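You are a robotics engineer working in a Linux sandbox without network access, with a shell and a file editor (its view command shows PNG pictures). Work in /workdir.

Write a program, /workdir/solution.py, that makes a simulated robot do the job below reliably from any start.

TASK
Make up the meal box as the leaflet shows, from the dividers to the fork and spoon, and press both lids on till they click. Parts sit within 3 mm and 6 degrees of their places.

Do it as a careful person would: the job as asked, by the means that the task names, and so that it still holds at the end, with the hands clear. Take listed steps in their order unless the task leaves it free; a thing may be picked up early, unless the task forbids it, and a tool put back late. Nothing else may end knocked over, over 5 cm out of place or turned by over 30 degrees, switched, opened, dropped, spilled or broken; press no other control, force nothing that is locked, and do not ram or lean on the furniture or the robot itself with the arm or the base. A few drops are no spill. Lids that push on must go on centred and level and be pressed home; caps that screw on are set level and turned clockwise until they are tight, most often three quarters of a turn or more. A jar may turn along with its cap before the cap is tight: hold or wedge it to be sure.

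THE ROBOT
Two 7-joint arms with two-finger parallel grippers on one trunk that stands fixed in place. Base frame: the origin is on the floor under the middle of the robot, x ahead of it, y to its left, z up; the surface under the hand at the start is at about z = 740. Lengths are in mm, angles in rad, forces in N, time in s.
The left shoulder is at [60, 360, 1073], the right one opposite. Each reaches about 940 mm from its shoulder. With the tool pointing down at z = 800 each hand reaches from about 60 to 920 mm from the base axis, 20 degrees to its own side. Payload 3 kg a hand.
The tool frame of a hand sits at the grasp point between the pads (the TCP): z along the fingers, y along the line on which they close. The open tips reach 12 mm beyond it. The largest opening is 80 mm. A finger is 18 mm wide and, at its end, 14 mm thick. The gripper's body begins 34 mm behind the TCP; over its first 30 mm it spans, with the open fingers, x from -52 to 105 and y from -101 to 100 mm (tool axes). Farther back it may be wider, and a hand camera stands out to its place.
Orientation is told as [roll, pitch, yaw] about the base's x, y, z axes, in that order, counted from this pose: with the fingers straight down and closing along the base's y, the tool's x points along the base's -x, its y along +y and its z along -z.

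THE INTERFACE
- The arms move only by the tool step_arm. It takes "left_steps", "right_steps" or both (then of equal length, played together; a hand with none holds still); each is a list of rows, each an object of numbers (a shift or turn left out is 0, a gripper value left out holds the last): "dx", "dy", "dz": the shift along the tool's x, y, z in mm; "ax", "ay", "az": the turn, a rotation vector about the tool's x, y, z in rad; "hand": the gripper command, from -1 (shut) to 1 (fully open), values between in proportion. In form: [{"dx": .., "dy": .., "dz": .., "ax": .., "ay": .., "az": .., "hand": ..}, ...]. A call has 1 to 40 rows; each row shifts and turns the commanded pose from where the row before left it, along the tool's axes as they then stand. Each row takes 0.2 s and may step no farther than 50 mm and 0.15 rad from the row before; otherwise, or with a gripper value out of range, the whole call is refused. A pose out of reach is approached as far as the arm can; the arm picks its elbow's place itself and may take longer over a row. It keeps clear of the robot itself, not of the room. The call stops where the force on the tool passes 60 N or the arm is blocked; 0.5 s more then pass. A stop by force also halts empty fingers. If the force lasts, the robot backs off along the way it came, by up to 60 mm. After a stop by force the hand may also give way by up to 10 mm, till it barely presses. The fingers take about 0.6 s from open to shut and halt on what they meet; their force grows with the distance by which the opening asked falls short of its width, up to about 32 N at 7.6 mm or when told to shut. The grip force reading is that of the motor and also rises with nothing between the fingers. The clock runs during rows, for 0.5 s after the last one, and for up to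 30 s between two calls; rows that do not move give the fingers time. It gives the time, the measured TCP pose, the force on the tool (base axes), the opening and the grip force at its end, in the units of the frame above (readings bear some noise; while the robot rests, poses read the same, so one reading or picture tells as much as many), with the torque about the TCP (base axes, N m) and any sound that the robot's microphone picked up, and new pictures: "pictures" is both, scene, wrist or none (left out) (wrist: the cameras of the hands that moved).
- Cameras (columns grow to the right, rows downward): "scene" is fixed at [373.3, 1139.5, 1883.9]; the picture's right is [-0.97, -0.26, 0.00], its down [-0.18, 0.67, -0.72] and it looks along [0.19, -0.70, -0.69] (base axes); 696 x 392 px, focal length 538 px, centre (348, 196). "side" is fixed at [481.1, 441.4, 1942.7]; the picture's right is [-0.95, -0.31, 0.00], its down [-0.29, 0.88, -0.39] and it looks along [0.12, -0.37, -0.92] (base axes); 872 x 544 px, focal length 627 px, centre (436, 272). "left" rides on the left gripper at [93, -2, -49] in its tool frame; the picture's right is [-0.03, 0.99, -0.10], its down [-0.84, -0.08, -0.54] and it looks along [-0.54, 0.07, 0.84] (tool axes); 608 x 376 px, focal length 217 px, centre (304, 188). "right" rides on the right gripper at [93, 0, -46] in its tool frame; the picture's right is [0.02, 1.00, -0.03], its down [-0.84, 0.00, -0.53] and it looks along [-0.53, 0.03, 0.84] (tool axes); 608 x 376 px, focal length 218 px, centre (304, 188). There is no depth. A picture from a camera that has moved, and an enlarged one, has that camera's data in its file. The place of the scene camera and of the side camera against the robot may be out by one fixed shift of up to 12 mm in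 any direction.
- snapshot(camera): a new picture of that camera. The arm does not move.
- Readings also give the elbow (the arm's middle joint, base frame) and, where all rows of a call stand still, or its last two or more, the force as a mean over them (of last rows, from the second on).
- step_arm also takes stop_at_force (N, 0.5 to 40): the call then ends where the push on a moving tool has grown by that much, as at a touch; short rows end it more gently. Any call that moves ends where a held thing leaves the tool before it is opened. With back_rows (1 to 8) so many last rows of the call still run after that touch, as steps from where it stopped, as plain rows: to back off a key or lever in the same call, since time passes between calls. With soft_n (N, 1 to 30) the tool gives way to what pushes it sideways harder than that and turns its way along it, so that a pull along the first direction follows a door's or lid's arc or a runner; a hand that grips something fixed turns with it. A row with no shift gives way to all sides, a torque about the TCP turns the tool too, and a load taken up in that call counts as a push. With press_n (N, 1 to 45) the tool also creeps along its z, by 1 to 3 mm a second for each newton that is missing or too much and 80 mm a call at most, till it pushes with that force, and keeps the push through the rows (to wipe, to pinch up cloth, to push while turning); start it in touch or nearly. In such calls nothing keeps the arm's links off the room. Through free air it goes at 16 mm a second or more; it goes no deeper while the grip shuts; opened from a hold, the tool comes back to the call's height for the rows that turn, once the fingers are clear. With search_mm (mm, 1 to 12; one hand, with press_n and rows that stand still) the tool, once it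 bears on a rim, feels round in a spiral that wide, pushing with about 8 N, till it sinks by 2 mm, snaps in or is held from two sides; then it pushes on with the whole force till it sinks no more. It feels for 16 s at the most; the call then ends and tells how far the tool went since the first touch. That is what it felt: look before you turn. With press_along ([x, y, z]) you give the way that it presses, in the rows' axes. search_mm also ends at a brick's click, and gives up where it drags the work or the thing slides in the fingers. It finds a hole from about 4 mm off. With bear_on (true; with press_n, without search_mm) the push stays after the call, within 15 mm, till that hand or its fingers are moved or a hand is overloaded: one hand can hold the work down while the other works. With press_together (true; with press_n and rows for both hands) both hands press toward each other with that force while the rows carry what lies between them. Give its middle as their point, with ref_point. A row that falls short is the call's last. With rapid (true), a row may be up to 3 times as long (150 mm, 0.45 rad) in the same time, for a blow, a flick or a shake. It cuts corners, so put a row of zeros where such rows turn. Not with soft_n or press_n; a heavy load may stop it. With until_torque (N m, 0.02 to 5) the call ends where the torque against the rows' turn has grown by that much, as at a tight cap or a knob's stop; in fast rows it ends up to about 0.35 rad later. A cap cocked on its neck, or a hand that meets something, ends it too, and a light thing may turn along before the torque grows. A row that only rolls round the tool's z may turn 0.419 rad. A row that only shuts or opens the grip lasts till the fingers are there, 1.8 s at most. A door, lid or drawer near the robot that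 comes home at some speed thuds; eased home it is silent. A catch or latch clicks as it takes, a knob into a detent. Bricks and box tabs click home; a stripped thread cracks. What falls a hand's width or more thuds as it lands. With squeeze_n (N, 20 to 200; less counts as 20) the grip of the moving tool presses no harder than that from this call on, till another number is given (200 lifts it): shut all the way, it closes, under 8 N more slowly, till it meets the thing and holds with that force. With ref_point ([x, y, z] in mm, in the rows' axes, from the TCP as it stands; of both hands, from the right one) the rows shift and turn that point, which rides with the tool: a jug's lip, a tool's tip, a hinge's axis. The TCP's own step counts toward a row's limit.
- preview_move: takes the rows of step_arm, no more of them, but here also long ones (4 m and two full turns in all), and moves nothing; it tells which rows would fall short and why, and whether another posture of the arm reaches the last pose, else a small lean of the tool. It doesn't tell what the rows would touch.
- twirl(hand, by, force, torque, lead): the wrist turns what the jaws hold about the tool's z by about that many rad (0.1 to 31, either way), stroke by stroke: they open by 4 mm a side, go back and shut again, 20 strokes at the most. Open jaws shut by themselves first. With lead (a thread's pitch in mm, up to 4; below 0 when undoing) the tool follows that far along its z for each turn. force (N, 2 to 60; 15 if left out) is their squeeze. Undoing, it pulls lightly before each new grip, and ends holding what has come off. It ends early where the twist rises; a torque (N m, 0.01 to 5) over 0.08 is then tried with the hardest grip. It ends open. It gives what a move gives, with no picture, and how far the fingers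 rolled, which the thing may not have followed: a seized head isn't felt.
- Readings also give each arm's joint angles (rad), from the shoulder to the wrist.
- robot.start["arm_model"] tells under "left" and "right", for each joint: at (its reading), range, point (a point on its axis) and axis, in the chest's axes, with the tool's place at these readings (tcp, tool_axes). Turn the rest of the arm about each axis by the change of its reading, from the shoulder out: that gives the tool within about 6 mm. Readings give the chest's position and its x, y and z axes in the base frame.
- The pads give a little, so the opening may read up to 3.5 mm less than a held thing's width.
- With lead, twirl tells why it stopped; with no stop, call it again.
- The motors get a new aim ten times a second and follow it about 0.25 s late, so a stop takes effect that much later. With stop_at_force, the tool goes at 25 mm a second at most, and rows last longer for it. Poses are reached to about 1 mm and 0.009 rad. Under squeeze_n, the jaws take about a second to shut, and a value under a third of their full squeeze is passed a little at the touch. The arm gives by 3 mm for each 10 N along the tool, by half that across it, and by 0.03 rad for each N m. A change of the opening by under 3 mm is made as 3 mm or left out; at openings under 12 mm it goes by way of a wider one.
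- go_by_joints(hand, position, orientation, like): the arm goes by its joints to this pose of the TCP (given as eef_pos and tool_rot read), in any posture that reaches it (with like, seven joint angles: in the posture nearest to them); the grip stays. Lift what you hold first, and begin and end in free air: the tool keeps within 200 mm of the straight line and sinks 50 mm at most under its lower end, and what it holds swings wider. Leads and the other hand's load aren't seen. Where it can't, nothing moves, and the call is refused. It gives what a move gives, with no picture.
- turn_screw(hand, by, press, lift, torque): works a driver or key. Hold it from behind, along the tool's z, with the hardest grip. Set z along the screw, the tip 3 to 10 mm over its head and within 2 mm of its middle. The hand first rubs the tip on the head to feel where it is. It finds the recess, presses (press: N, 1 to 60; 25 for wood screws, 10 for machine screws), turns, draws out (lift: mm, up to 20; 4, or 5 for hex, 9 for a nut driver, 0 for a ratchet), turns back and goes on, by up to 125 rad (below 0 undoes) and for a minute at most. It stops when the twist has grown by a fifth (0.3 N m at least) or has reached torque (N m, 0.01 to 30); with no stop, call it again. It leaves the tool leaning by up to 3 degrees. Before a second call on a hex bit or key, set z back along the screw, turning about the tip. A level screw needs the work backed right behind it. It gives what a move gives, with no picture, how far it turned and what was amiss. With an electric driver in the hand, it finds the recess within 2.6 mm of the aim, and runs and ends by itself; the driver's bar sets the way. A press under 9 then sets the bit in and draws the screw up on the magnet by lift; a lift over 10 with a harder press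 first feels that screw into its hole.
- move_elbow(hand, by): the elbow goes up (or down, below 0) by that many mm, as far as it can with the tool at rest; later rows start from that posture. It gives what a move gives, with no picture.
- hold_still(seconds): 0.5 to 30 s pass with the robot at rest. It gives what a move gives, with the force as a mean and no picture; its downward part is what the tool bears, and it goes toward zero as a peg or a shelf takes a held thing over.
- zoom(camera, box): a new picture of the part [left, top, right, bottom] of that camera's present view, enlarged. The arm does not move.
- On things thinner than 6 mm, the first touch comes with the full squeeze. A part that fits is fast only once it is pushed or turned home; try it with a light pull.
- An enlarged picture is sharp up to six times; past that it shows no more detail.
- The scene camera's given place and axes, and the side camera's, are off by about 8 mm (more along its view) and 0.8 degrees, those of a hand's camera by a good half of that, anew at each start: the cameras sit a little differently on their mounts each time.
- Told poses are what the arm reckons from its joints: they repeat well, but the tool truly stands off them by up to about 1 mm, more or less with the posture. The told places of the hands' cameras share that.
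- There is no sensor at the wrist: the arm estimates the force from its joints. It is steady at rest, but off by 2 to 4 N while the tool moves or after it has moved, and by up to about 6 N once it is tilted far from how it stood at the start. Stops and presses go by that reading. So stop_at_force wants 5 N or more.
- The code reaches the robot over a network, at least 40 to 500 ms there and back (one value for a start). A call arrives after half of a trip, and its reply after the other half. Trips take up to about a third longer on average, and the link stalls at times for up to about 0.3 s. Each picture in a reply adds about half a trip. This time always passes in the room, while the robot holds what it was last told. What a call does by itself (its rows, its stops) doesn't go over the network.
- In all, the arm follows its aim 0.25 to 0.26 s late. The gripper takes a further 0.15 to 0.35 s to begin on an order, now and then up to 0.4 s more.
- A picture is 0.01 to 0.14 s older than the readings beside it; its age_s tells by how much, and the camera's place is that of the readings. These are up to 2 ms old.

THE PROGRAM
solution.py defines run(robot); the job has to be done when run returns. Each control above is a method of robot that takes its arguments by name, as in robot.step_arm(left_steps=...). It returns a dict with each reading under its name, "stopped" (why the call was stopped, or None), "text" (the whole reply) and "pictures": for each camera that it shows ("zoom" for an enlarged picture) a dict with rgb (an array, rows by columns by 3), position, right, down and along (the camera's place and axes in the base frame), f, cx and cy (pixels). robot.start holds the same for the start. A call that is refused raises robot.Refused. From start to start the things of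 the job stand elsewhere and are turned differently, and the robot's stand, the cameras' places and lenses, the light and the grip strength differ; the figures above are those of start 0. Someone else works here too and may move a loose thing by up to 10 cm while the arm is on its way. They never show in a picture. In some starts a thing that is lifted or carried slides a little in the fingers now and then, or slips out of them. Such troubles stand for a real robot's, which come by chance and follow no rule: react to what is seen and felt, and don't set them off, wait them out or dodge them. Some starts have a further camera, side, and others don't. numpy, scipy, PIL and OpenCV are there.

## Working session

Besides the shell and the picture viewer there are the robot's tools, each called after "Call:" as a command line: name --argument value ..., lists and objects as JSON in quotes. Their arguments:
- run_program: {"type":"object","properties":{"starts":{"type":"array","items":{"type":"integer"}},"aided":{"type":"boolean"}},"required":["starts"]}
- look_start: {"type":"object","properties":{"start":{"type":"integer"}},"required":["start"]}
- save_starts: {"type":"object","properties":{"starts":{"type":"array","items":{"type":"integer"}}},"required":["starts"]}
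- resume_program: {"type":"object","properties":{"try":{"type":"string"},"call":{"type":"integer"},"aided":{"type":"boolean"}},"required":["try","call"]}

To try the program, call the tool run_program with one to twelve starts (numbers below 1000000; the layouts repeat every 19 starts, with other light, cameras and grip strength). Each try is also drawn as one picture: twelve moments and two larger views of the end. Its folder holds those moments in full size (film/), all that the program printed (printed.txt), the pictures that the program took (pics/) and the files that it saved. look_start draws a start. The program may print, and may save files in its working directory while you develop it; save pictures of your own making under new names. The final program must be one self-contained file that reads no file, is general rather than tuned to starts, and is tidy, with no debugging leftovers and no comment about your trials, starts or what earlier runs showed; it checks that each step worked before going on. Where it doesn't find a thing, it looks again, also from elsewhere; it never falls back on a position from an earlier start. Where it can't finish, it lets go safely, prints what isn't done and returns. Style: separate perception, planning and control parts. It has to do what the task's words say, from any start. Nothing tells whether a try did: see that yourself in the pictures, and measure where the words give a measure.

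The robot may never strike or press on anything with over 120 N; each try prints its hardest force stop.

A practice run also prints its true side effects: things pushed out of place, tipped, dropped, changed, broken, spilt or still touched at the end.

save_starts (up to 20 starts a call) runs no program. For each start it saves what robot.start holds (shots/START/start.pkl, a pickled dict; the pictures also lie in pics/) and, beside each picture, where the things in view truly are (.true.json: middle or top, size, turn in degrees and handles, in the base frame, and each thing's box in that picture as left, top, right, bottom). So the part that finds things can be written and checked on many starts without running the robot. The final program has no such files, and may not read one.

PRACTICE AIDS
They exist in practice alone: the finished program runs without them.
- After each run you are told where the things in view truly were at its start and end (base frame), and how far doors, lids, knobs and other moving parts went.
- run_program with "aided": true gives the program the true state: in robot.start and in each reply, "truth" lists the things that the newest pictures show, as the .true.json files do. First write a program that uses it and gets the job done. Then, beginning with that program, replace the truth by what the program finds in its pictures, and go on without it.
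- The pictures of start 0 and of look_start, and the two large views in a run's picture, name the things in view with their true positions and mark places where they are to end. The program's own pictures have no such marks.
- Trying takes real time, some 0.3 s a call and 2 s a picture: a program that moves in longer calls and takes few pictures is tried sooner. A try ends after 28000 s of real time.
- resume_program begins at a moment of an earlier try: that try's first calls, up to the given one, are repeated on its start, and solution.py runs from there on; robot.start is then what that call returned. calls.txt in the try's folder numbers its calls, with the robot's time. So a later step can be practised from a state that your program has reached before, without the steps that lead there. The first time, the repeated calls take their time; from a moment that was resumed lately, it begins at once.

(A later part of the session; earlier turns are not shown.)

```bash
cd /workdir && cat src/00_geometry.py src/10_shapes.py
```

```text
"""Makes up the meal box of the leaflet with a two-armed robot.

Parts of this file: geometry, shapes, perception, planning, control and the job itself.
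Lengths are in mm, angles in rad, forces in N; poses are 4 x 4 matrices in the base frame.
"""
import functools
import itertools
from dataclasses import dataclass, field, replace

import cv2
import numpy as np
from scipy.spatial import ConvexHull
from scipy.spatial.distance import cdist
from scipy.spatial.transform import Rotation


# ======================================================================================
# Geometry
# ======================================================================================

X, Y, Z = np.eye(3)
TOOL_DOWN = np.diag([-1.0, 1.0, -1.0, 1.0])
norm = np.linalg.norm
inv = np.linalg.inv


def shift(x=0.0, y=0.0, z=0.0):
    pose = np.eye(4)
    pose[:3, 3] = x, y, z
    return pose


def turn(vector):
    pose = np.eye(4)
    pose[:3, :3] = cv2.Rodrigues(np.asarray(vector, float))[0]
    return pose


def rotvec(pose):
    return Rotation.from_matrix(pose[:3, :3]).as_rotvec()


def nudge(step):
    """The pose change for a shift (first three numbers) and a rotation vector (last three)."""
    return shift(*step[:3]) @ turn(step[3:6])


def difference(a, b):
    """Shift and rotation vector from pose a to pose b, in a's axes."""
    change = inv(a) @ b
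    return np.r_[change[:3, 3], rotvec(change)]


def apply(pose, points):
    return np.asarray(points, float) @ pose[:3, :3].T + pose[:3, 3]


def raised(pose, height):
    return shift(z=height) @ pose


def at_height(pose, z):
    return raised(pose, z - pose[2, 3])


def wrap(angle):
    return (angle + np.pi) % (2 * np.pi) - np.pi


def bearing(vector):
    return float(np.arctan2(vector[1], vector[0]))


def swing(a, b):
    """Rotation vector of the shortest turn that takes the unit vector a to b."""
    axis = np.cross(a, b)
    return axis / max(norm(axis), 1e-12) * np.arctan2(norm(axis), np.dot(a, b))


def tilt(pose):
    return float(np.arccos(np.clip(pose[2, 2], -1, 1)))


def grid(*axes):
    return np.stack(np.meshgrid(*axes, indexing="ij"), -1).reshape(-1, len(axes)).astype(float)


def about(point, change):
    """The same pose change, with its turn made about the given point."""
    return shift(*point) @ change @ shift(*-np.asarray(point, float))


def levelled(pose):
    return shift(*pose[:3, 3]) @ turn(Z * bearing(pose[:3, 0]))


def ramp(value, low, high):
    return np.clip((value - low) / (high - low), 0, 1)


# ======================================================================================
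# Shapes: the parts at their nominal size (origin at the middle of the foot) and the hand
# ======================================================================================

def oblong(a, b, r, z):
    """Corners of a level rectangle with half-sides a and b, rounded with radius r."""
    angle = (np.arange(4)[:, None] + np.linspace(0, 1, 4)).ravel() * np.pi / 2
    centres = np.repeat([(1, 1), (-1, 1), (-1, -1), (1, -1)], 4, axis=0) * [a - r, b - r]
    return np.c_[centres + r * np.c_[np.cos(angle), np.sin(angle)], np.full(16, z)]


def circle(r, z, y=0.0, count=32):
    angle = np.arange(count) * 2 * np.pi / count
    return np.c_[r * np.cos(angle), y + r * np.sin(angle), np.full(count, z)]


def border(a, b, z, count=6):
    """Points spread over the sides of a level rectangle."""
    t = np.linspace(-0.8, 0.8, count)
    return np.vstack([grid(a * t, (-b, b), [z]), grid((-a, a), b * t, [z])])


def loft(x, half_width, middle, half_height, y=0.0):
    """Convex pieces of a bar along x with oval sections."""
    oval = circle(1, 0, count=8)[:, [2, 0, 1]]
    sections = [oval * [0, w, h] + [a, b, c] for a, b, c, w, h in np.broadcast(x, y, middle, half_width, half_height)]
    return [np.vstack(pair) for pair in zip(sections, sections[1:])]


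class Body:
    """A rigid shape made of convex pieces, each given by its corners."""

    def __init__(self, pieces, spacing=4.0):
        self.pieces = pieces
        hulls = [ConvexHull(piece) for piece in pieces]
        planes = [np.unique(hull.equations.round(3), axis=0) for hull in hulls]
        self.planes = np.vstack(planes)
        self.first_planes = np.cumsum([0] + [len(p) for p in planes[:-1]])
        self.corners = np.vstack(pieces)
        self.low, self.high = self.corners.min(0), self.corners.max(0)
        self.skin = np.vstack([self._spread(hull, spacing) for hull in hulls])

    @staticmethod
    def _spread(hull, spacing):
        points = [hull.points]
        for a, b, c in hull.points[hull.simplices]:
            t = grid(*(np.linspace(0, 1, int(length / spacing * 1.5) + 2)
                       for length in (max(norm(b - a), norm(c - a)), norm(c - b))))
            points.append(a + t[:, :1] * (b - a + t[:, 1:] * (c - b)))
        points = np.vstack(points)
        return points[np.unique(np.floor(points / spacing), axis=0, return_index=True)[1]]

    def _heights(self, points):
        return points @ self.planes[:, :3].T + self.planes[:, 3]

    def distance(self, points, limit):
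        """How near the points come to the shape (below 0: inside it), up to a limit."""
        near = points[((points > self.low - limit) & (points < self.high + limit)).all(1)]
        if not len(near):
            return limit
        return min(limit, np.maximum.reduceat(self._heights(near), self.first_planes, axis=1).min())

    def hides(self, eye, points, margin):
        """Which of the sight lines from the eye to the points pass through the shape."""
        a, b = self._heights(eye) - margin, self._heights(points) - margin
        crossing = a / np.where(a == b, 1e-9, a - b)
        enter = np.where(a > 0, np.where(b < 0, crossing, 2.0), 0.0)
        leave = np.where((a <= 0) & (b > 0), crossing, 1.0)
        return (np.maximum.reduceat(enter, self.first_planes, axis=1)
                < np.minimum.reduceat(leave, self.first_planes, axis=1)).any(1)


@dataclass(eq=False)
class Outline:
    """Convex pieces whose joint silhouette (or only their overlap) stands out by a tone."""
    tone: str
    pieces: list
    overlap: bool = False


@dataclass(eq=False)
class Pattern:
    """Points of a thing that show a colour and points round them that do not, for a first search."""
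    colour: str
    grain: float
    on: np.ndarray
    off: np.ndarray


@dataclass(eq=False)
class Kind:
    name: str
    body: Body
    outlines: list
    pattern: Pattern = None
    folds: int = 1                      # how many times it looks the same in one turn about z; 0 if round
    faces: tuple = (np.eye(4),)         # the ways in which it can lie on a level surface
    scales: bool = True                 # whether it shares the size factor of the set
    opaque: Body = None                 # what blocks the view, if not the whole body


FLOOR = 4.2
WALL = 3.0
BOX_X, BOX_Y, BOX_Z = 98.0, 90.0, 30.0
RING_Y = 36.0
DIVIDER_Z = 24.7
TUB_X, TUB_Y, TUB_Z = 28.8, 46.6, 43.7
POT_R, POT_Z = 22.15, 33.85
CAP_R, CAP_Z = 25.6, 12.5
HANDLE_Y, HANDLE_Z = 6.72, 57.8
NECK_Y, NECK_Z = 3.8, 10.0
BOARD_Z = 9.5


def box_kind():
    arc = np.linspace(0, np.pi / 2, 4)
    rings = [(1.5 * (1 - np.cos(t)), BOX_Z - 1.5 * (1 - np.sin(t))) for t in arc]
    rings += [(0.77 + 2.5 * (1 - np.cos(t)), 2.5 * (1 - np.sin(t))) for t in arc]
    shell = np.vstack([oblong(BOX_X - inset, BOX_Y - inset, 5.8 - inset, z) for inset, z in rings])
    pieces = [grid((-BOX_X, BOX_X), (-BOX_Y, BOX_Y), (0, FLOOR))]
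    for side in (-1, 1):
        pieces += [grid((side * BOX_X, side * (BOX_X - WALL)), (-BOX_Y, BOX_Y), (0, BOX_Z)),
                   grid((-BOX_X, BOX_X), (side * BOX_Y, side * (BOX_Y - WALL)), (0, BOX_Z))]
    outlines = [Outline("dark", [shell]), Outline("light", [circle(24.7, 9.3, RING_Y)]),
                Outline("dark", [circle(21.25, 9.3, RING_Y)])]
    on = np.vstack([border(80, 76, 18), border(60, 66, 18)])
    return Kind("box", Body(pieces, 8), outlines, Pattern("dark", 6, on, border(118, 114, 18)))


def divider_kind(name, half_length, ribs):
    pieces = [np.vstack([grid((-half_length, half_length), (-1.4, 1.4), (2.5, DIVIDER_Z)),
                         grid((2.2 - half_length, half_length - 2.2), (-1.4, 1.4), [0])])]
    pieces += [grid((x + 2 * side, x + 5 * side), (-5.46, 5.46), (0, 23.7)) for x in ribs for side in (-1, 1)]
    along = np.linspace(4 - half_length, half_length - 4, 11)
    ends = np.outer((-1, 1), half_length + np.array([6, 10, 14])).ravel()
    off = np.vstack([grid(along, (-12, 12), [12]), grid(along, [0], (-8, 33)), grid(ends, [0], (6, 12, 18))])
    flat = shift(z=5.46 if ribs else 1.4) @ turn(X * np.pi / 2)
    return Kind(name, Body(pieces), [Outline("red", pieces)], Pattern("red", 2.5, grid(along, [0], (5, 12, 20)), off),
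                folds=2, faces=(np.eye(4), flat))


def tub_kind(name, tone, colour):
    rim = oblong(TUB_X, TUB_Y, 11.5, TUB_Z)
    outlines = [Outline(tone, [rim]), Outline("shade", [oblong(27.15, 44.05, 10.75, TUB_Z)])]
    on = np.vstack([border(22, 39, 42), border(10, 25, 42, 4)])
    return Kind(name, Body([np.vstack([rim, oblong(26.3, 42.9, 10, 0)])]), outlines,
                Pattern(colour, 3, on, border(39, 57, 42)), folds=2)


def pot_kind():
    shell = np.vstack([circle(POT_R, POT_Z), circle(19.6, 1.7), circle(18, 0)])
    sauce = Outline("dark", [circle(21.0, POT_Z), circle(21.05, POT_Z - 3.3)], overlap=True)
    on = np.vstack([circle(15, 31, count=12), circle(7, 31, count=6)])
    return Kind("sauce pot", Body([shell]), [sauce, Outline("any", [shell])],
                Pattern("sauce", 3, on, circle(26, 33, count=16)), folds=0)


def cap_kind():
    shell = np.vstack([circle(CAP_R, 0), circle(CAP_R, CAP_Z - 1.5), circle(CAP_R - 1.5, CAP_Z)])
    on = np.vstack([circle(21, 9, count=12), circle(10, 9, count=6)])
    return Kind("pot lid", Body([shell]), [Outline("orange", [shell])],
                Pattern("orange", 3, on, circle(32, 9, count=16)), folds=0)


def cutlery_kind(name, pieces, on, off):
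    over = shift(z=12) @ turn(X * np.pi)
    mirrored = [np.vstack([points, np.multiply(points, (1, -1, 1))]) for points in (on, off)]
    return Kind(name, Body(pieces), [Outline("green", pieces)], Pattern("green", 2.5, *mirrored),
                faces=(np.eye(4), over))


def fork_kind():
    pieces = loft((-82, -78, -68, -45, -20, 2, 18, 25, 35, 43, 50),
                  (2.6, 6.4, 7, 6.2, 4.6, 3.6, 3.8, 6.7, 11.6, 12.6, 12.7),
                  (2, 2.1, 2.2, 4.6, 8, 10.1, 8.4, 5.6, 3.3, 2, 1.3),
                  (1.2, 1.8, 1.9, 1.9, 1.9, 2, 1.9, 1.6, 1.2, 1, 1))
    for k in (-1, -1 / 3, 1 / 3, 1):
        pieces += loft((49, 66, 82), (2.2, 2, 0.7), (1.3, 3.1, 9.1), (1, 1, 0.6), k * np.array([10.2, 9.4, 8.9]))
    on = [(-76, 2, 2), (-60, 2, 3), (-45, 1, 5), (-25, 0, 8), (-5, 0, 10), (15, 0, 9), (30, 3, 4), (38, 7, 3),
          (46, 8, 2), (46, 2, 2), (58, 3, 2), (68, 3, 4)]
    off = [(-89, 0, 2), (-70, 12, 2), (-55, 12, 4), (-40, 11, 5), (-15, 10, 8), (10, 9, 9), (22, 12, 7), (42, 17, 2),
           (52, 17, 2), (62, 16, 3), (89, 4, 9)]
    return cutlery_kind("fork", pieces, on, off)


def spoon_kind():
    pieces = loft((-78.3, -74, -64, -42, -18, 4, 20, 26), (2.6, 6.5, 7, 6.2, 4.7, 3.7, 3.85, 6),
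                  (2.2, 2.1, 2.6, 4.95, 8.3, 10.1, 9.4, 7.7), (1.2, 1.8, 1.9, 1.9, 1.9, 2, 1.9, 1.6))
    rim = loft((26, 32, 41, 51, 62, 71, 76, 78.3), (6, 12.1, 16.15, 17.4, 15.4, 11.45, 7.1, 2.2), 8.3, 0.7)
    belly = [circle(1, z, count=12) * (a, b, 1) + (51, 0, 0) for a, b, z in ((19, 12.5, 3.6), (8, 5, 0.4))]
    on = [(-73, 2, 2), (-60, 2, 3), (-45, 1, 5), (-25, 0, 8), (-5, 0, 10), (15, 0, 9), (33, 6, 7), (42, 13, 8),
          (51, 14, 8), (60, 12, 8), (70, 6, 8), (60, 0, 6)]
    off = [(-85, 0, 2), (-70, 12, 2), (-55, 12, 4), (-40, 11, 5), (-15, 10, 8), (10, 9, 9), (20, 11, 9), (42, 22, 8),
           (60, 21, 8), (76, 14, 8), (84, 3, 9)]
    return cutlery_kind("spoon", pieces + [np.vstack(rim + belly)], on, off)


def lid_kind():
    handle = np.vstack([oblong(34.7 - inset, HANDLE_Y - inset, 2.5 - inset, z)
                        for inset, z in ((0, 37.2), (0, HANDLE_Z - 2.4), (2.3, HANDLE_Z))])
    cover = grid((-101.5, 101.5), (-93.5, 93.5), (0, 36))
    along = np.linspace(-29, 29, 7)
    off = np.vstack([grid(along, (-18, 18), [50]), grid((-45, 45), (-6, 0, 6), [50]), border(60, 40, 50, 3)])
    return Kind("box lid", Body([cover, handle], 6), [Outline("dark", [handle])],
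                Pattern("dark", 3, grid(along, (-3, 3), (42, 53)), off), folds=2, opaque=Body([handle]))


def leaflet_kind():
    def face(x, z):
        points = grid(x, [0], z)
        return points + np.outer(points[:, 2] * 0.577 - 96.5, Y)

    wedge = np.vstack([face((-210, 210), (0, 265)), grid((-210, 210), [96.5], [0])])
    on = np.vstack([face((-120, -100, -80, 80, 100, 120), (30, 55)), face((-170, -130, -70, -30, 50), [105]),
                    face((-150, -50, 50), [193])])
    off = face((-190, -165, -35, -10, 10, 35, 165, 190), (20, 50))
    return Kind("leaflet", Body([wedge], 40), [], Pattern("print", 8, on, off), scales=False)


BOX, POT, CAP, FORK, SPOON, LID = box_kind(), pot_kind(), cap_kind(), fork_kind(), spoon_kind(), lid_kind()
LONG = divider_kind("long divider", 94.45, (-29.5, 29.5))
SHORT = divider_kind("short divider", 50.4, ())
RICE = tub_kind("rice tub", "white", "rice")
STEW = tub_kind("stew tub", "yellow", "stew")
LEAFLET = leaflet_kind()

# The hand in its tool frame; a finger has its own frame, with the pad's face at y = 0.
TIP = 12.45
PAD = np.vstack([oblong(8.76, 12.0, 4.3, y)[:, [0, 2, 1]] for y in (0, 9.44)]) + (0, 0, TIP - 12.0)
PAD[:, 2] = np.maximum(PAD[:, 2], -5.0)
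FINGER = Kind("finger", Body([grid((-9, 9), (0, 14), (-5, TIP)),
                              np.vstack([grid((-9, 9), (0, 14), [-5]), grid((-10.5, 10.5), (2, 26), (-23, -36))])], 2.5),
              [Outline("dark", [PAD])], scales=False)
PALM = Kind("hand", Body([np.vstack([grid((-14, 14), (-94, 94), [-33]), grid((-22, 22), (-102, 102), [-42]),
                                     grid((-32, 32), (-102, 102), [-95])]),
                          grid((-53, -25), (-16, 16), (-44, -95)), grid((80, 114), (-25, 25), (-39, -95)),
                          grid((20, 90), (-22, 22), (-62, -100)),
                          np.vstack([circle(48, z, count=12) for z in (-95, -260)])], 7), [], scales=False)
```

```bash
cd /workdir && cat src/20_perception.py
```

```text
# ======================================================================================
# Perception: things, pictures, and fitting the one to the other
# ======================================================================================

@dataclass(eq=False)
class Thing:
    kind: Kind
    pose: np.ndarray                    # in the base frame, or in the tool frame of its holder
    scale: float = 1.0
    holder: str = None

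    def frame(self, tools=None):
        """Takes nominal shape points to the base frame."""
        parent = tools[self.holder] if self.holder else np.eye(4)
        return parent @ self.pose @ np.diag([self.scale] * 3 + [1.0])

    @property
    def middle(self):
        return apply(self.pose, self.scale * (self.kind.body.low + self.kind.body.high) / 2)

    @property
    def radius(self):
        return self.scale * norm(self.kind.body.high - self.kind.body.low) / 2

    @property
    def skin(self):
        return apply(self.pose, self.scale * self.kind.body.skin)


def hand_things(hand, gap):
    fingers = [Thing(FINGER, turn(Z * angle) @ shift(y=gap / 2), holder=hand) for angle in (0, np.pi)]
    return fingers + [Thing(PALM, np.eye(4), holder=hand)]


@dataclass(eq=False)
class Mount:
    """Where a hand's camera sits in its tool frame: as told, and the error found by calibration."""
    told: np.ndarray
    error: np.ndarray = field(default_factory=lambda: np.zeros(6))

    @property
    def pose(self):
        return self.told @ nudge(self.error)


@dataclass(eq=False)
class View:
    """A picture from a hand's camera, with the state of both hands when it was taken."""
    rgb: np.ndarray
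    focal: float
    centre: np.ndarray
    hand: str
    mount: Mount
    tools: dict
    gaps: dict

    @property
    def camera(self):
        return self.tools[self.hand] @ self.mount.pose

    @property
    def hands(self):
        return [thing for hand, gap in self.gaps.items() for thing in hand_things(hand, gap)]

    def pixels(self, points):
        """Where points given in the camera's frame fall in the picture."""
        return self.centre + self.focal * points[:, :2] / points[:, 2:]

    def shows(self, pixels, margin=5):
        return ((pixels > margin) & (pixels < np.array(self.rgb.shape[1::-1]) - 1 - margin)).all(1)

    def uncovered(self, things):
        """A mask of the pixels that neither the hands nor these things cover."""
        mask = np.ones(self.rgb.shape[:2], np.uint8)
        for thing in self.hands + list(things):
            to_camera = inv(self.camera) @ thing.frame(self.tools)
            for piece in (thing.kind.opaque or thing.kind.body).pieces:
                corners = in_front(apply(to_camera, piece))
                if len(corners) and not (thing.kind is PALM and thing.holder == self.hand and piece[:, 0].min() > 0):
                    cv2.fillConvexPoly(mask, cv2.convexHull(self.pixels(corners).astype(np.int32)), 0)
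        return cv2.erode(mask, np.ones((5, 5), np.uint8))


def in_front(corners, depth=8.0):
    """The part of a convex piece that lies before the camera."""
    front, back = corners[corners[:, 2] >= depth], corners[corners[:, 2] < depth]
    if not len(front) or not len(back):
        return front
    t = (front[:, None, 2:] - depth) / (front[:, None, 2:] - back[None, :, 2:])
    return np.vstack([front, (front[:, None] * (1 - t) + back[None] * t).reshape(-1, 3)])


# ---- Colours and the first search ----------------------------------------------------

def colour_maps(view):
    """How much each pixel has each colour, judged against the table as the picture shows it."""
    logs = np.log(cv2.GaussianBlur(view.rgb.astype(np.float32), (0, 0), 0.6) + 8)
    sample = logs[::4, ::4].reshape(-1, 3)
    sample = sample[sample[:, 2] >= np.percentile(sample[:, 2], 60)]
    logs -= np.median(sample, axis=0)
    light, u, v = logs.mean(2), logs[..., 0] - logs[..., 1], logs[..., 1] - logs[..., 2]
    grey = ramp(np.abs(u + v), 0.32, 0.16)
    detail = np.abs(light - cv2.GaussianBlur(light, (0, 0), 2))
    rough = cv2.medianBlur(cv2.blur(detail, (3, 3)), 5)
    return {
        "red": ramp(u - v, 0.25, 0.5) * ramp(u, 0.35, 0.55) * ramp(logs[..., 0], -1.5, -1.1),
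        "orange": ramp(u + v, 0.55, 0.8) * ramp(v, 0.15, 0.3) * ramp(u, 0.25, 0.38),
        "green": ramp(v - u, 0.35, 0.65) * ramp(-u, 0.05, 0.2),
        "dark": ramp(-light, 0.4, 0.8) * ramp(u + v, 0.35, 0.2) * ramp(-u, 0.3, 0.15),
        "sauce": ramp(-light, 0.8, 1.4) * ramp(-logs[..., 0], 0.7, 1.1),
        "rice": grey * ramp(light, -0.6, -0.3) * (ramp(light, -0.1, 0.3) + ramp(rough, 0.012, 0.035)) / 2,
        "stew": ramp(u + v, 0.2, 0.4) * ramp(u, -0.1, 0.05) * ramp(rough, 0.025, 0.06),
        "print": ramp(-light, -0.1, 0.8),
        "light": np.clip(light, -1.5, 0.3),
        "board": ramp(u + v, 0.12, 0.25),
    }


def level_map(views, images, masks, corner, shape, grain):
    """The mean of the views' images on a level grid, and how well each cell is seen."""
    total, seen = np.zeros((2, *shape), np.float32)
    for view, image, mask in zip(views, images, masks):
        lens = np.array([[view.focal, 0, view.centre[0]], [0, view.focal, view.centre[1]], [0, 0, 1]])
        mapping = lens @ inv(view.camera)[:3] @ np.c_[np.r_[Y * grain, 0], np.r_[X * grain, 0], np.r_[corner, 1]]
        depth = np.add.outer(mapping[2, 1] * np.arange(shape[0], dtype=np.float32),
                             mapping[2, 0] * np.arange(shape[1], dtype=np.float32) + mapping[2, 2])
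        value, weight = (cv2.warpPerspective(layer, mapping, shape[::-1], flags=cv2.WARP_INVERSE_MAP | cv2.INTER_LINEAR)
                         for layer in (image, mask))
        weight = weight * (depth > 30) / (1 + (depth / 400) ** 2)
        total += weight * value
        seen += weight
    return total / np.maximum(seen, 1e-6), seen


def spot(kind, scale, views, window, feet, known=(), count=3):
    """Likely places of a kind, best first. Window: x and y ranges; feet: the range of its foot's height."""
    pattern, grain = kind.pattern, kind.pattern.grain
    probes = np.vstack([pattern.on, pattern.off]) * scale
    weights = np.r_[np.full(len(pattern.on), 1 / len(pattern.on)), np.full(len(pattern.off), -1 / len(pattern.off))]
    span = norm(probes[:, :2], axis=1).max()
    yaws = np.arange(0, 2 * np.pi / kind.folds, 1.5 * grain / span) if kind.folds else [0.0]
    heights = np.concatenate([apply(face, probes)[:, 2] for face in kind.faces])
    pad = 2 * span + 20
    corner = np.array([window[0][0] - pad, window[1][0] - pad, feet[0] + heights.min() - grain])
    size = (np.array([window[0][1] + pad, window[1][1] + pad, feet[1] + heights.max() + 3 * grain]) - corner) / grain
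    size = tuple(int(n) for n in size)
    images, masks = [colour_maps(view)[pattern.colour] for view in views], [view.uncovered(known) for view in views]
    levels = [level_map(views, images, masks, corner + Z * grain * k, size[:2], grain) for k in range(size[2])]
    volume = np.stack([(mean * seen + 0.05) / (seen + 0.15) for mean, seen in levels], -1)
    strides = np.array([size[1] * size[2], size[2], 1])
    edge = int(pad / grain)
    found = []
    for face in kind.faces:
        anchor = apply(face, probes[0])
        low, high = ((np.array(feet) + anchor[2] - corner[2]) / grain).round().astype(int)
        cells = np.argwhere(volume[edge:-edge, edge:-edge, low:high + 1] > 0.35) + (edge, edge, low)
        if not len(cells):
            continue
        turns = [turn(Z * yaw) @ shift(*-anchor) @ face for yaw in yaws]
        offsets = [(apply(pose, probes) / grain).round().astype(int) @ strides for pose in turns]
        scores = np.array([volume.ravel()[(cells @ strides)[:, None] + offset] @ weights for offset in offsets])
        for cell in np.argsort(-scores.max(0))[:400]:
            best = scores[:, cell].argmax()
            found.append((scores[best, cell], Thing(kind, shift(*(corner + grain * cells[cell])) @ turns[best], scale)))
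    places = []
    for score, thing in sorted(found, key=lambda entry: -entry[0]):
        if len(places) < count and all(norm(thing.middle - other.middle) > 25 for _, other in places):
            places.append((score, thing))
    return places


# ---- Outlines and their fit ----------------------------------------------------------

# For each tone: the weights of the logarithms of red, green and blue, and what is added before taking them.
TONES = {"dark": ((-0.67, -0.67, -0.67), 100), "light": ((0.33, 0.33, 0.33), 10), "shade": ((-0.5, -0.5, 0), 10),
         "red": ((1, -1, 0), 10), "orange": ((1, 0, -1), 10), "green": ((-0.7, 1, -0.3), 10),
         "white": ((0, 0.5, 0.8), 10), "yellow": ((0.2, 1.1, -0.8), 10), "any": ((-0.4, 0.3, 1.0), 10)}


def silhouette(view, pieces, overlap, spacing=5.0):
    """Points along the outline of convex pieces (camera frame), and its outward normals in the picture."""
    starts, ends, first = [], [], [0]
    for corners in filter(len, map(in_front, pieces)):
        ring = corners[cv2.convexHull(view.pixels(corners).astype(np.float32), returnPoints=False)[:, 0]]
        starts.append(ring)
        ends.append(np.roll(ring, -1, axis=0))
        first.append(first[-1] + len(ring))
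    if not starts:
        return np.zeros((0, 3)), np.zeros((0, 2))
    a, b = np.vstack(starts), np.vstack(ends)
    sides = view.pixels(b) - view.pixels(a)
    lengths = norm(sides, axis=1) + 1e-9
    normals = sides[:, ::-1] * (1, -1) / lengths[:, None]
    run = np.r_[0, np.cumsum(lengths)]
    stations = np.arange(spacing / 2, run[-1], spacing)
    side = np.searchsorted(run, stations) - 1
    t = (stations - run[side]) / lengths[side]
    t = (t * a[side, 2] / (t * a[side, 2] + (1 - t) * b[side, 2]))[:, None]
    points = a[side] * (1 - t) + b[side] * t
    keep = view.shows(view.pixels(points))
    points, side = points[keep], side[keep]
    beside = view.pixels(points) + normals[side] * (-0.01 if overlap else 1.5)
    outside = np.maximum.reduceat(beside @ normals.T - (view.pixels(a) * normals).sum(1), first[:-1], axis=1) > 0
    keep = ~outside.any(1) if overlap else outside.all(1)
    return points[keep], normals[side[keep]]


def unhidden(view, points, tone, others):
    """Which outline points (camera frame) are neither behind another thing nor before one of their own tone."""
    clear = np.ones(len(points), bool)
    rays = points / norm(points, axis=1, keepdims=True)
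    camera = view.camera
    for other in others:
        to_other = inv(other.frame(view.tools)) @ camera
        body = other.kind.opaque or other.kind.body
        middle = apply(inv(to_other), (body.low + body.high) / 2)
        near = clear & (middle @ middle - (rays @ middle) ** 2 < (other.radius + 2) ** 2)
        if near.any():
            alike = any(outline.tone == tone for outline in other.kind.outlines[:1]) and other.kind is not BOX
            ends = points[near] + rays[near] * (300 if alike else -3)
            clear[near] = ~body.hides(to_other[:3, 3], apply(to_other, ends), 0.8)
    return clear


def find_edges(view, pixels, normals, tone, reach):
    """How far along each normal the tone falls off, and by how much."""
    steps = np.arange(-reach - 3, reach + 4.0)
    profile = 0.0
    for aside in (-1.5, 0, 1.5):
        at = pixels[:, None] + steps[:, None] * normals[:, None] + aside * (normals[:, ::-1] * (-1, 1))[:, None]
        profile = profile + cv2.remap(view.rgb, at.astype(np.float32), None, cv2.INTER_LINEAR,
                                      borderMode=cv2.BORDER_REPLICATE) / 3
    weights, offset = TONES[tone]
    level = np.log(profile + offset) @ np.array(weights)
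    drop = (level[:, 1:-5] + level[:, 2:-4] - level[:, 4:-2] - level[:, 5:-1]) / 2
    if tone == "any":
        drop = np.minimum(np.abs(drop), 0.2 + 0.1 * np.abs(drop))
    rows = np.arange(len(pixels))
    best = np.argmax(drop * np.exp(-0.5 * (steps[3:-3] / reach) ** 2), axis=1)
    window = profile[rows[:, None], best[:, None] + np.arange(7)]
    slope = np.maximum((np.diff(window, axis=1) * (window[:, 5] - window[:, 1])[:, None]).sum(2), 0) ** 2 + 1e-9
    return steps[3:-3][best] + slope @ (np.arange(6) - 2.5) / slope.sum(1), drop[rows, best]


@dataclass
class Match:
    """A thing's visible outline in one view, against the edges found near it."""
    points: np.ndarray
    normals: np.ndarray
    offsets: np.ndarray
    weights: np.ndarray
    hits: np.ndarray


def match(view, thing, others, reach, drift=np.zeros(3)):
    """Looks for the thing's edges up to reach mm from where they should be."""
    to_camera = shift(*drift) @ inv(view.camera) @ thing.frame(view.tools)
    hands = [h for h in view.hands if h.holder != view.hand or FINGER is h.kind is not thing.kind]
    others = [other for other in others if other is not thing] + hands
    found = [(np.zeros((0, 3)), np.zeros((0, 2)), np.zeros(0), np.zeros(0), np.zeros(0, bool))]
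    for outline in thing.kind.outlines:
        points, normals = silhouette(view, [apply(to_camera, piece) for piece in outline.pieces], outline.overlap)
        clear = unhidden(view, points, outline.tone, others)
        if clear.sum() < 3:
            continue
        points, normals = points[clear], normals[clear]
        per_mm = view.focal / np.median(points[:, 2])
        span = int(np.clip(reach * per_mm, 2, 90))
        offsets, drop = find_edges(view, view.pixels(points), normals, outline.tone, span)
        weights = ramp(drop, 0.06, 0.26) / (1 + (offsets / (0.25 * span + 0.2)) ** 2) ** 2 / (1 + 0.4 * span) ** 2
        found.append((points, normals, offsets, weights, (drop > 0.07) & (np.abs(offsets) < max(1.0, 0.6 * per_mm))))
    return Match(*map(np.concatenate, zip(*found)))


def fit(leeways, views, others, reaches, mounts=(), sizing=False):
    """Moves things until their outlines lie on the edges in the views.

    leeways gives each thing's expected error: shifts and turns along its axes, or its holder's. The errors of
    the given camera mounts (for which the fingers serve as well) and the things' size can be fitted along with them.
    Returns, for each thing, a row (outline points on an edge, outline points in sight) for each view.
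    """
    spreads = {**leeways, **{view: [0.25] * 3 for view in views}, **{m: [3, 3, 8, 0.006, 0.006, 0.006] for m in mounts},
               "size": [0.05 if sizing else 1e-6]}
    limits = np.cumsum([0] + [len(spread) for spread in spreads.values()])
    slots = {key: np.arange(a, b) for key, a, b in zip(spreads, limits, limits[1:])}
    stiffness = 1 / np.concatenate(list(spreads.values())) ** 2
    state = np.zeros(limits[-1])
    for mount in mounts:
        state[slots[mount]] = mount.error
    begun = {thing: (thing.pose, thing.scale) for thing in leeways}
    pivots = {t: np.eye(4) if t.holder else shift(*(t.middle - t.pose[:3, 3])) @ t.pose for t in leeways}
    tally = {thing: np.zeros((len(views), 2)) for thing in leeways}
    for reach in reaches:
        normal, pull = np.diag(stiffness), -stiffness * state
        for index, view in enumerate(views):
            fingers = hand_things(view.hand, view.gaps[view.hand])[:2] if view.mount in mounts else []
            for thing in list(leeways) + fingers:
                found = match(view, thing, others, reach, state[slots[view]] * (thing.holder != view.hand))
                points, depth = found.points, found.points[:, 2:]
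                slope = view.focal / depth * np.c_[found.normals, -(found.normals * points[:, :2] / depth).sum(1)]
                columns = {view: slope} if thing.holder != view.hand else {}
                if view.mount in mounts:
                    columns[view.mount] = -np.c_[slope, np.cross(points, slope)]
                if thing in leeways:
                    tally[thing][index] = found.hits.sum(), len(points)
                    origin = (inv(view.camera) @ thing.frame(view.tools))[:3, 3]
                    columns["size"] = ((points - origin) * slope).sum(1, keepdims=True)
                    to_pivot = inv(view.tools.get(thing.holder, np.eye(4)) @ pivots[thing]) @ view.camera
                    levers, slope = apply(to_pivot, points) - state[slots[thing][:3]], slope @ to_pivot[:3, :3].T
                    columns[thing] = np.c_[slope, np.cross(levers, slope)]
                used, rows = np.concatenate([slots[key] for key in columns]), np.hstack(list(columns.values()))
                normal[np.ix_(used, used)] += rows.T @ (found.weights[:, None] * rows)
                pull[used] += rows.T @ (found.weights * found.offsets)
        state += np.linalg.solve(normal, pull)
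        for thing, (pose, scale) in begun.items():
            thing.pose = pivots[thing] @ nudge(state[slots[thing]]) @ inv(pivots[thing]) @ pose
            thing.scale = scale * (1 + state[-1])
        for mount in mounts:
            mount.error = state[slots[mount]]
    return tally


def quality(tally):
    """The share of an outline that lies on edges; low where little of it is in sight."""
    hits, seen = np.reshape(tally, (-1, 2)).sum(0)
    return hits / (seen + 5)


# ---- What is known of the table ------------------------------------------------------

COARSE = (7, 5, 4, 3, 2, 1.5, 1, 0.7)           # how far from an outline its edges are sought, round by round
FINE = (3, 2, 1.5, 1, 0.7, 0.7)


def leeway(thing):
    """How far the thing's pose may be off: shifts and turns."""
    if thing.holder:
        return 5, 0.5, 5, 0.03, 0.15, 0.02
    if thing.kind is BOX:
        return 10, 10, 0.1, 1e-4, 1e-4, 0.2
    return 10, 10, 10, 0.015 if thing.kind in (LONG, SHORT, LID) else 0.2, 0.2, 0.2


def refine(thing, views, others, reaches=COARSE):
    return fit({thing: leeway(thing)}, views, others, reaches)[thing]


def refine_from(thing, poses, views, others, enough=0.75):
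    """Fits the thing from several first guesses, keeps the best fit and returns its quality."""
    best, best_pose = -1.0, None
    for pose in poses:
        thing.pose = pose
        merit = quality(refine(thing, views, others))
        if merit > best + 0.02:
            best, best_pose = merit, thing.pose
        if best > enough:
            break
    thing.pose = best_pose
    return best


def tilted_guesses(thing):
    """The thing's pose, and the same as if it lay on a board's edge."""
    angle = min(0.25, 12 / thing.radius)
    axes = [sign * thing.pose[:3, k] for k in (1, 0) if leeway(thing)[3 + k] > 0.1 for sign in (1, -1)]
    return [thing.pose] + [about(thing.middle, turn(axis * angle)) @ thing.pose for axis in axes]


def beyond_edge(brightness):
    """The cells of a map that lie beyond the table's near edge: the straight line where it gets bright."""
    rows, columns = np.indices(brightness.shape)
    rise = np.clip(np.roll(brightness, -2, axis=0) - np.roll(brightness, 2, axis=0), -0.15, 0.15)
    rise[:2] = rise[-2:] = 0
    best, top = -np.inf, None
    for slope in np.arange(-0.6, 0.6, 0.005):
        line = np.round(rows + slope * columns).astype(int) + columns.max()
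        votes = np.bincount(line.ravel(), rise.ravel())
        if votes.max() > best:
            best, top = votes.max(), np.uint8(line > votes.argmax())
    return top


class World:
    """The things on the table, the table's height, and maps of the table top and of the boards on it."""
    WINDOW = ((420, 1060), (-720, 760))
    GRAIN = 2.5

    def __init__(self):
        self.things = []
        self.box = self.table = self.scale = self.top = self.boards = None

    def find_box(self, views, feet):
        """Finds the box, and with it the table's height and the set's size; the ring tells its way round."""
        best = 0.4
        guesses = [spot(BOX, scale, views, self.WINDOW, feet, count=1) for scale in (0.94, 1.0, 1.06)]
        for (_, guess), quarter in itertools.product(sum(guesses, []), range(4)):
            box = replace(guess, pose=guess.pose @ turn(Z * quarter * np.pi / 2))
            tally = fit({box: (20, 20, 20, 1e-4, 1e-4, 0.3)}, views, [], (20, 16, 12, 9) + COARSE, sizing=True)
            if quality(tally[box]) > best:
                best, self.box, self.things = quality(tally[box]), box, [box]
                self.table, self.scale = box.pose[2, 3], box.scale
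        return self.box

    def calibrate(self, views, mounts):
        """Finds the cameras' true places on the hands, from views of the box and of the fingers."""
        fit({self.box: (20, 20, 20, 1e-4, 1e-4, 0.3)}, views, self.things, (5, 4) + FINE, mounts, sizing=True)
        self.table, self.scale = self.box.pose[2, 3], self.box.scale

    def find_leaflet(self, views):
        places = spot(LEAFLET, 1.0, views, ((950, 1350), (-600, 600)), (self.table, self.table), self.things, count=1)
        self.things += [leaflet for score, leaflet in places if score > 0.35]

    def identify(self, kind, views, window=WINDOW, apart_from=(), highest=20):
        """The thing of this kind that fits the views best, not counting those known; None if none fits."""
        known = [thing for thing in self.things if thing not in apart_from]
        best, best_merit = None, 0.85
        for score, thing in spot(kind, self.scale, views, window, (self.table - 1, self.table + highest), known):
            if score + 1 > best_merit + 0.1:
                merit = score + refine_from(thing, tilted_guesses(thing), views, known)
                if merit > best_merit:
                    best, best_merit = thing, merit
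        return best

    def map_ground(self, views):
        (x0, x1), (y0, y1) = self.WINDOW
        shape = int((x1 - x0) / self.GRAIN), int((y1 - y0) / self.GRAIN)
        masks = [view.uncovered(self.things) for view in views]

        def from_above(colour, height):
            images = [colour_maps(view)[colour] for view in views]
            mean, seen = level_map(views, images, masks, (x0, y0, self.table + height), shape, self.GRAIN)
            total, weight = (cv2.GaussianBlur(layer, (0, 0), 0.8) + 0.01 * cv2.GaussianBlur(layer, (0, 0), 5)
                             for layer in (mean * seen, seen))
            return total / (weight + 1e-7)

        self.top = beyond_edge(from_above("light", 0))
        self.boards = np.zeros(shape, np.uint8)
        wood = cv2.morphologyEx(np.uint8(from_above("board", BOARD_Z) > 0.5) & self.top, cv2.MORPH_OPEN, np.ones((3, 3)))
        for patch in cv2.findContours(wood, cv2.RETR_EXTERNAL, cv2.CHAIN_APPROX_SIMPLE)[0]:
            if cv2.contourArea(patch) * self.GRAIN ** 2 > 10000:
                cv2.fillConvexPoly(self.boards, cv2.convexHull(patch), 1)

    def cells(self, points):
        """Indices into the maps for points of the base frame."""
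        return tuple(np.clip(np.round((points[..., k] - low) / self.GRAIN), 0, (high - low) // self.GRAIN - 1).astype(int)
                     for k, (low, high) in enumerate(self.WINDOW))

    def ground(self, points):
        return self.table + BOARD_Z * self.boards[self.cells(points)]

    def in_box(self, thing):
        x, y, _ = apply(inv(self.box.frame()), thing.middle)
        return thing is not self.box and not thing.holder and abs(x) < BOX_X and abs(y) < BOX_Y

    def refind(self, thing, views, window):
        """Looks for a thing anew in a window; returns whether it was found."""
        found = self.identify(thing.kind, views, window, [thing], highest=50)
        if found:
            thing.pose = found.pose
        return bool(found)

    def measure(self, thing, views):
        """Fits a lying thing to close views; returns whether each of them bears it out."""
        before = thing.pose
        guesses = [before] if thing.kind is BOX else tilted_guesses(thing)
        merit = refine_from(thing, guesses, views, self.things)
        if thing.kind in (FORK, SPOON):
            over = about(thing.middle, turn(thing.pose[:3, 0] * np.pi)) @ thing.pose
            merit = refine_from(thing, [thing.pose, over], views, self.things, enough=1)
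        tally = refine(thing, views, self.things, FINE[-2:])
        if not views or merit < 0.4 or min(map(quality, tally)) < 0.25:
            thing.pose = before
            return False
        return True

    def measure_load(self, thing, base, views):
        """Fits a held thing, and the thing that it is to go on; returns whether the views bear both out."""
        slides = [shift(x, 0, z) @ turn(Y * pitch) @ thing.pose for x, z, pitch in
                  sorted(itertools.product((0, 8, -8), (0, 6), (0, 0.15, -0.15, 0.35, -0.35)), key=np.count_nonzero)]
        refine_from(thing, slides, views, self.things, enough=0.6)
        tally = fit({thing: leeway(thing), base: leeway(base)}, views, self.things, (5, 4) + FINE)
        return quality(tally[thing]) > 0.3 and quality(tally[base]) > 0.3

    def missing(self, view, point):
        """The lying things near a point that the view should show and does not."""
        gone = []
        for thing in self.things:
            if thing.kind.outlines and not thing.holder and norm(thing.middle - point) < 130 + thing.radius:
                others = [other for other in self.things if other is not thing]
                trial = replace(thing)
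                tally = fit({trial: (1, 1, 1, 0.02, 0.02, 0.02)}, [view], others, FINE)[trial]
                if tally[0, 1] > 20 and quality(tally) < 0.2:
                    gone.append(thing)
        return gone
```

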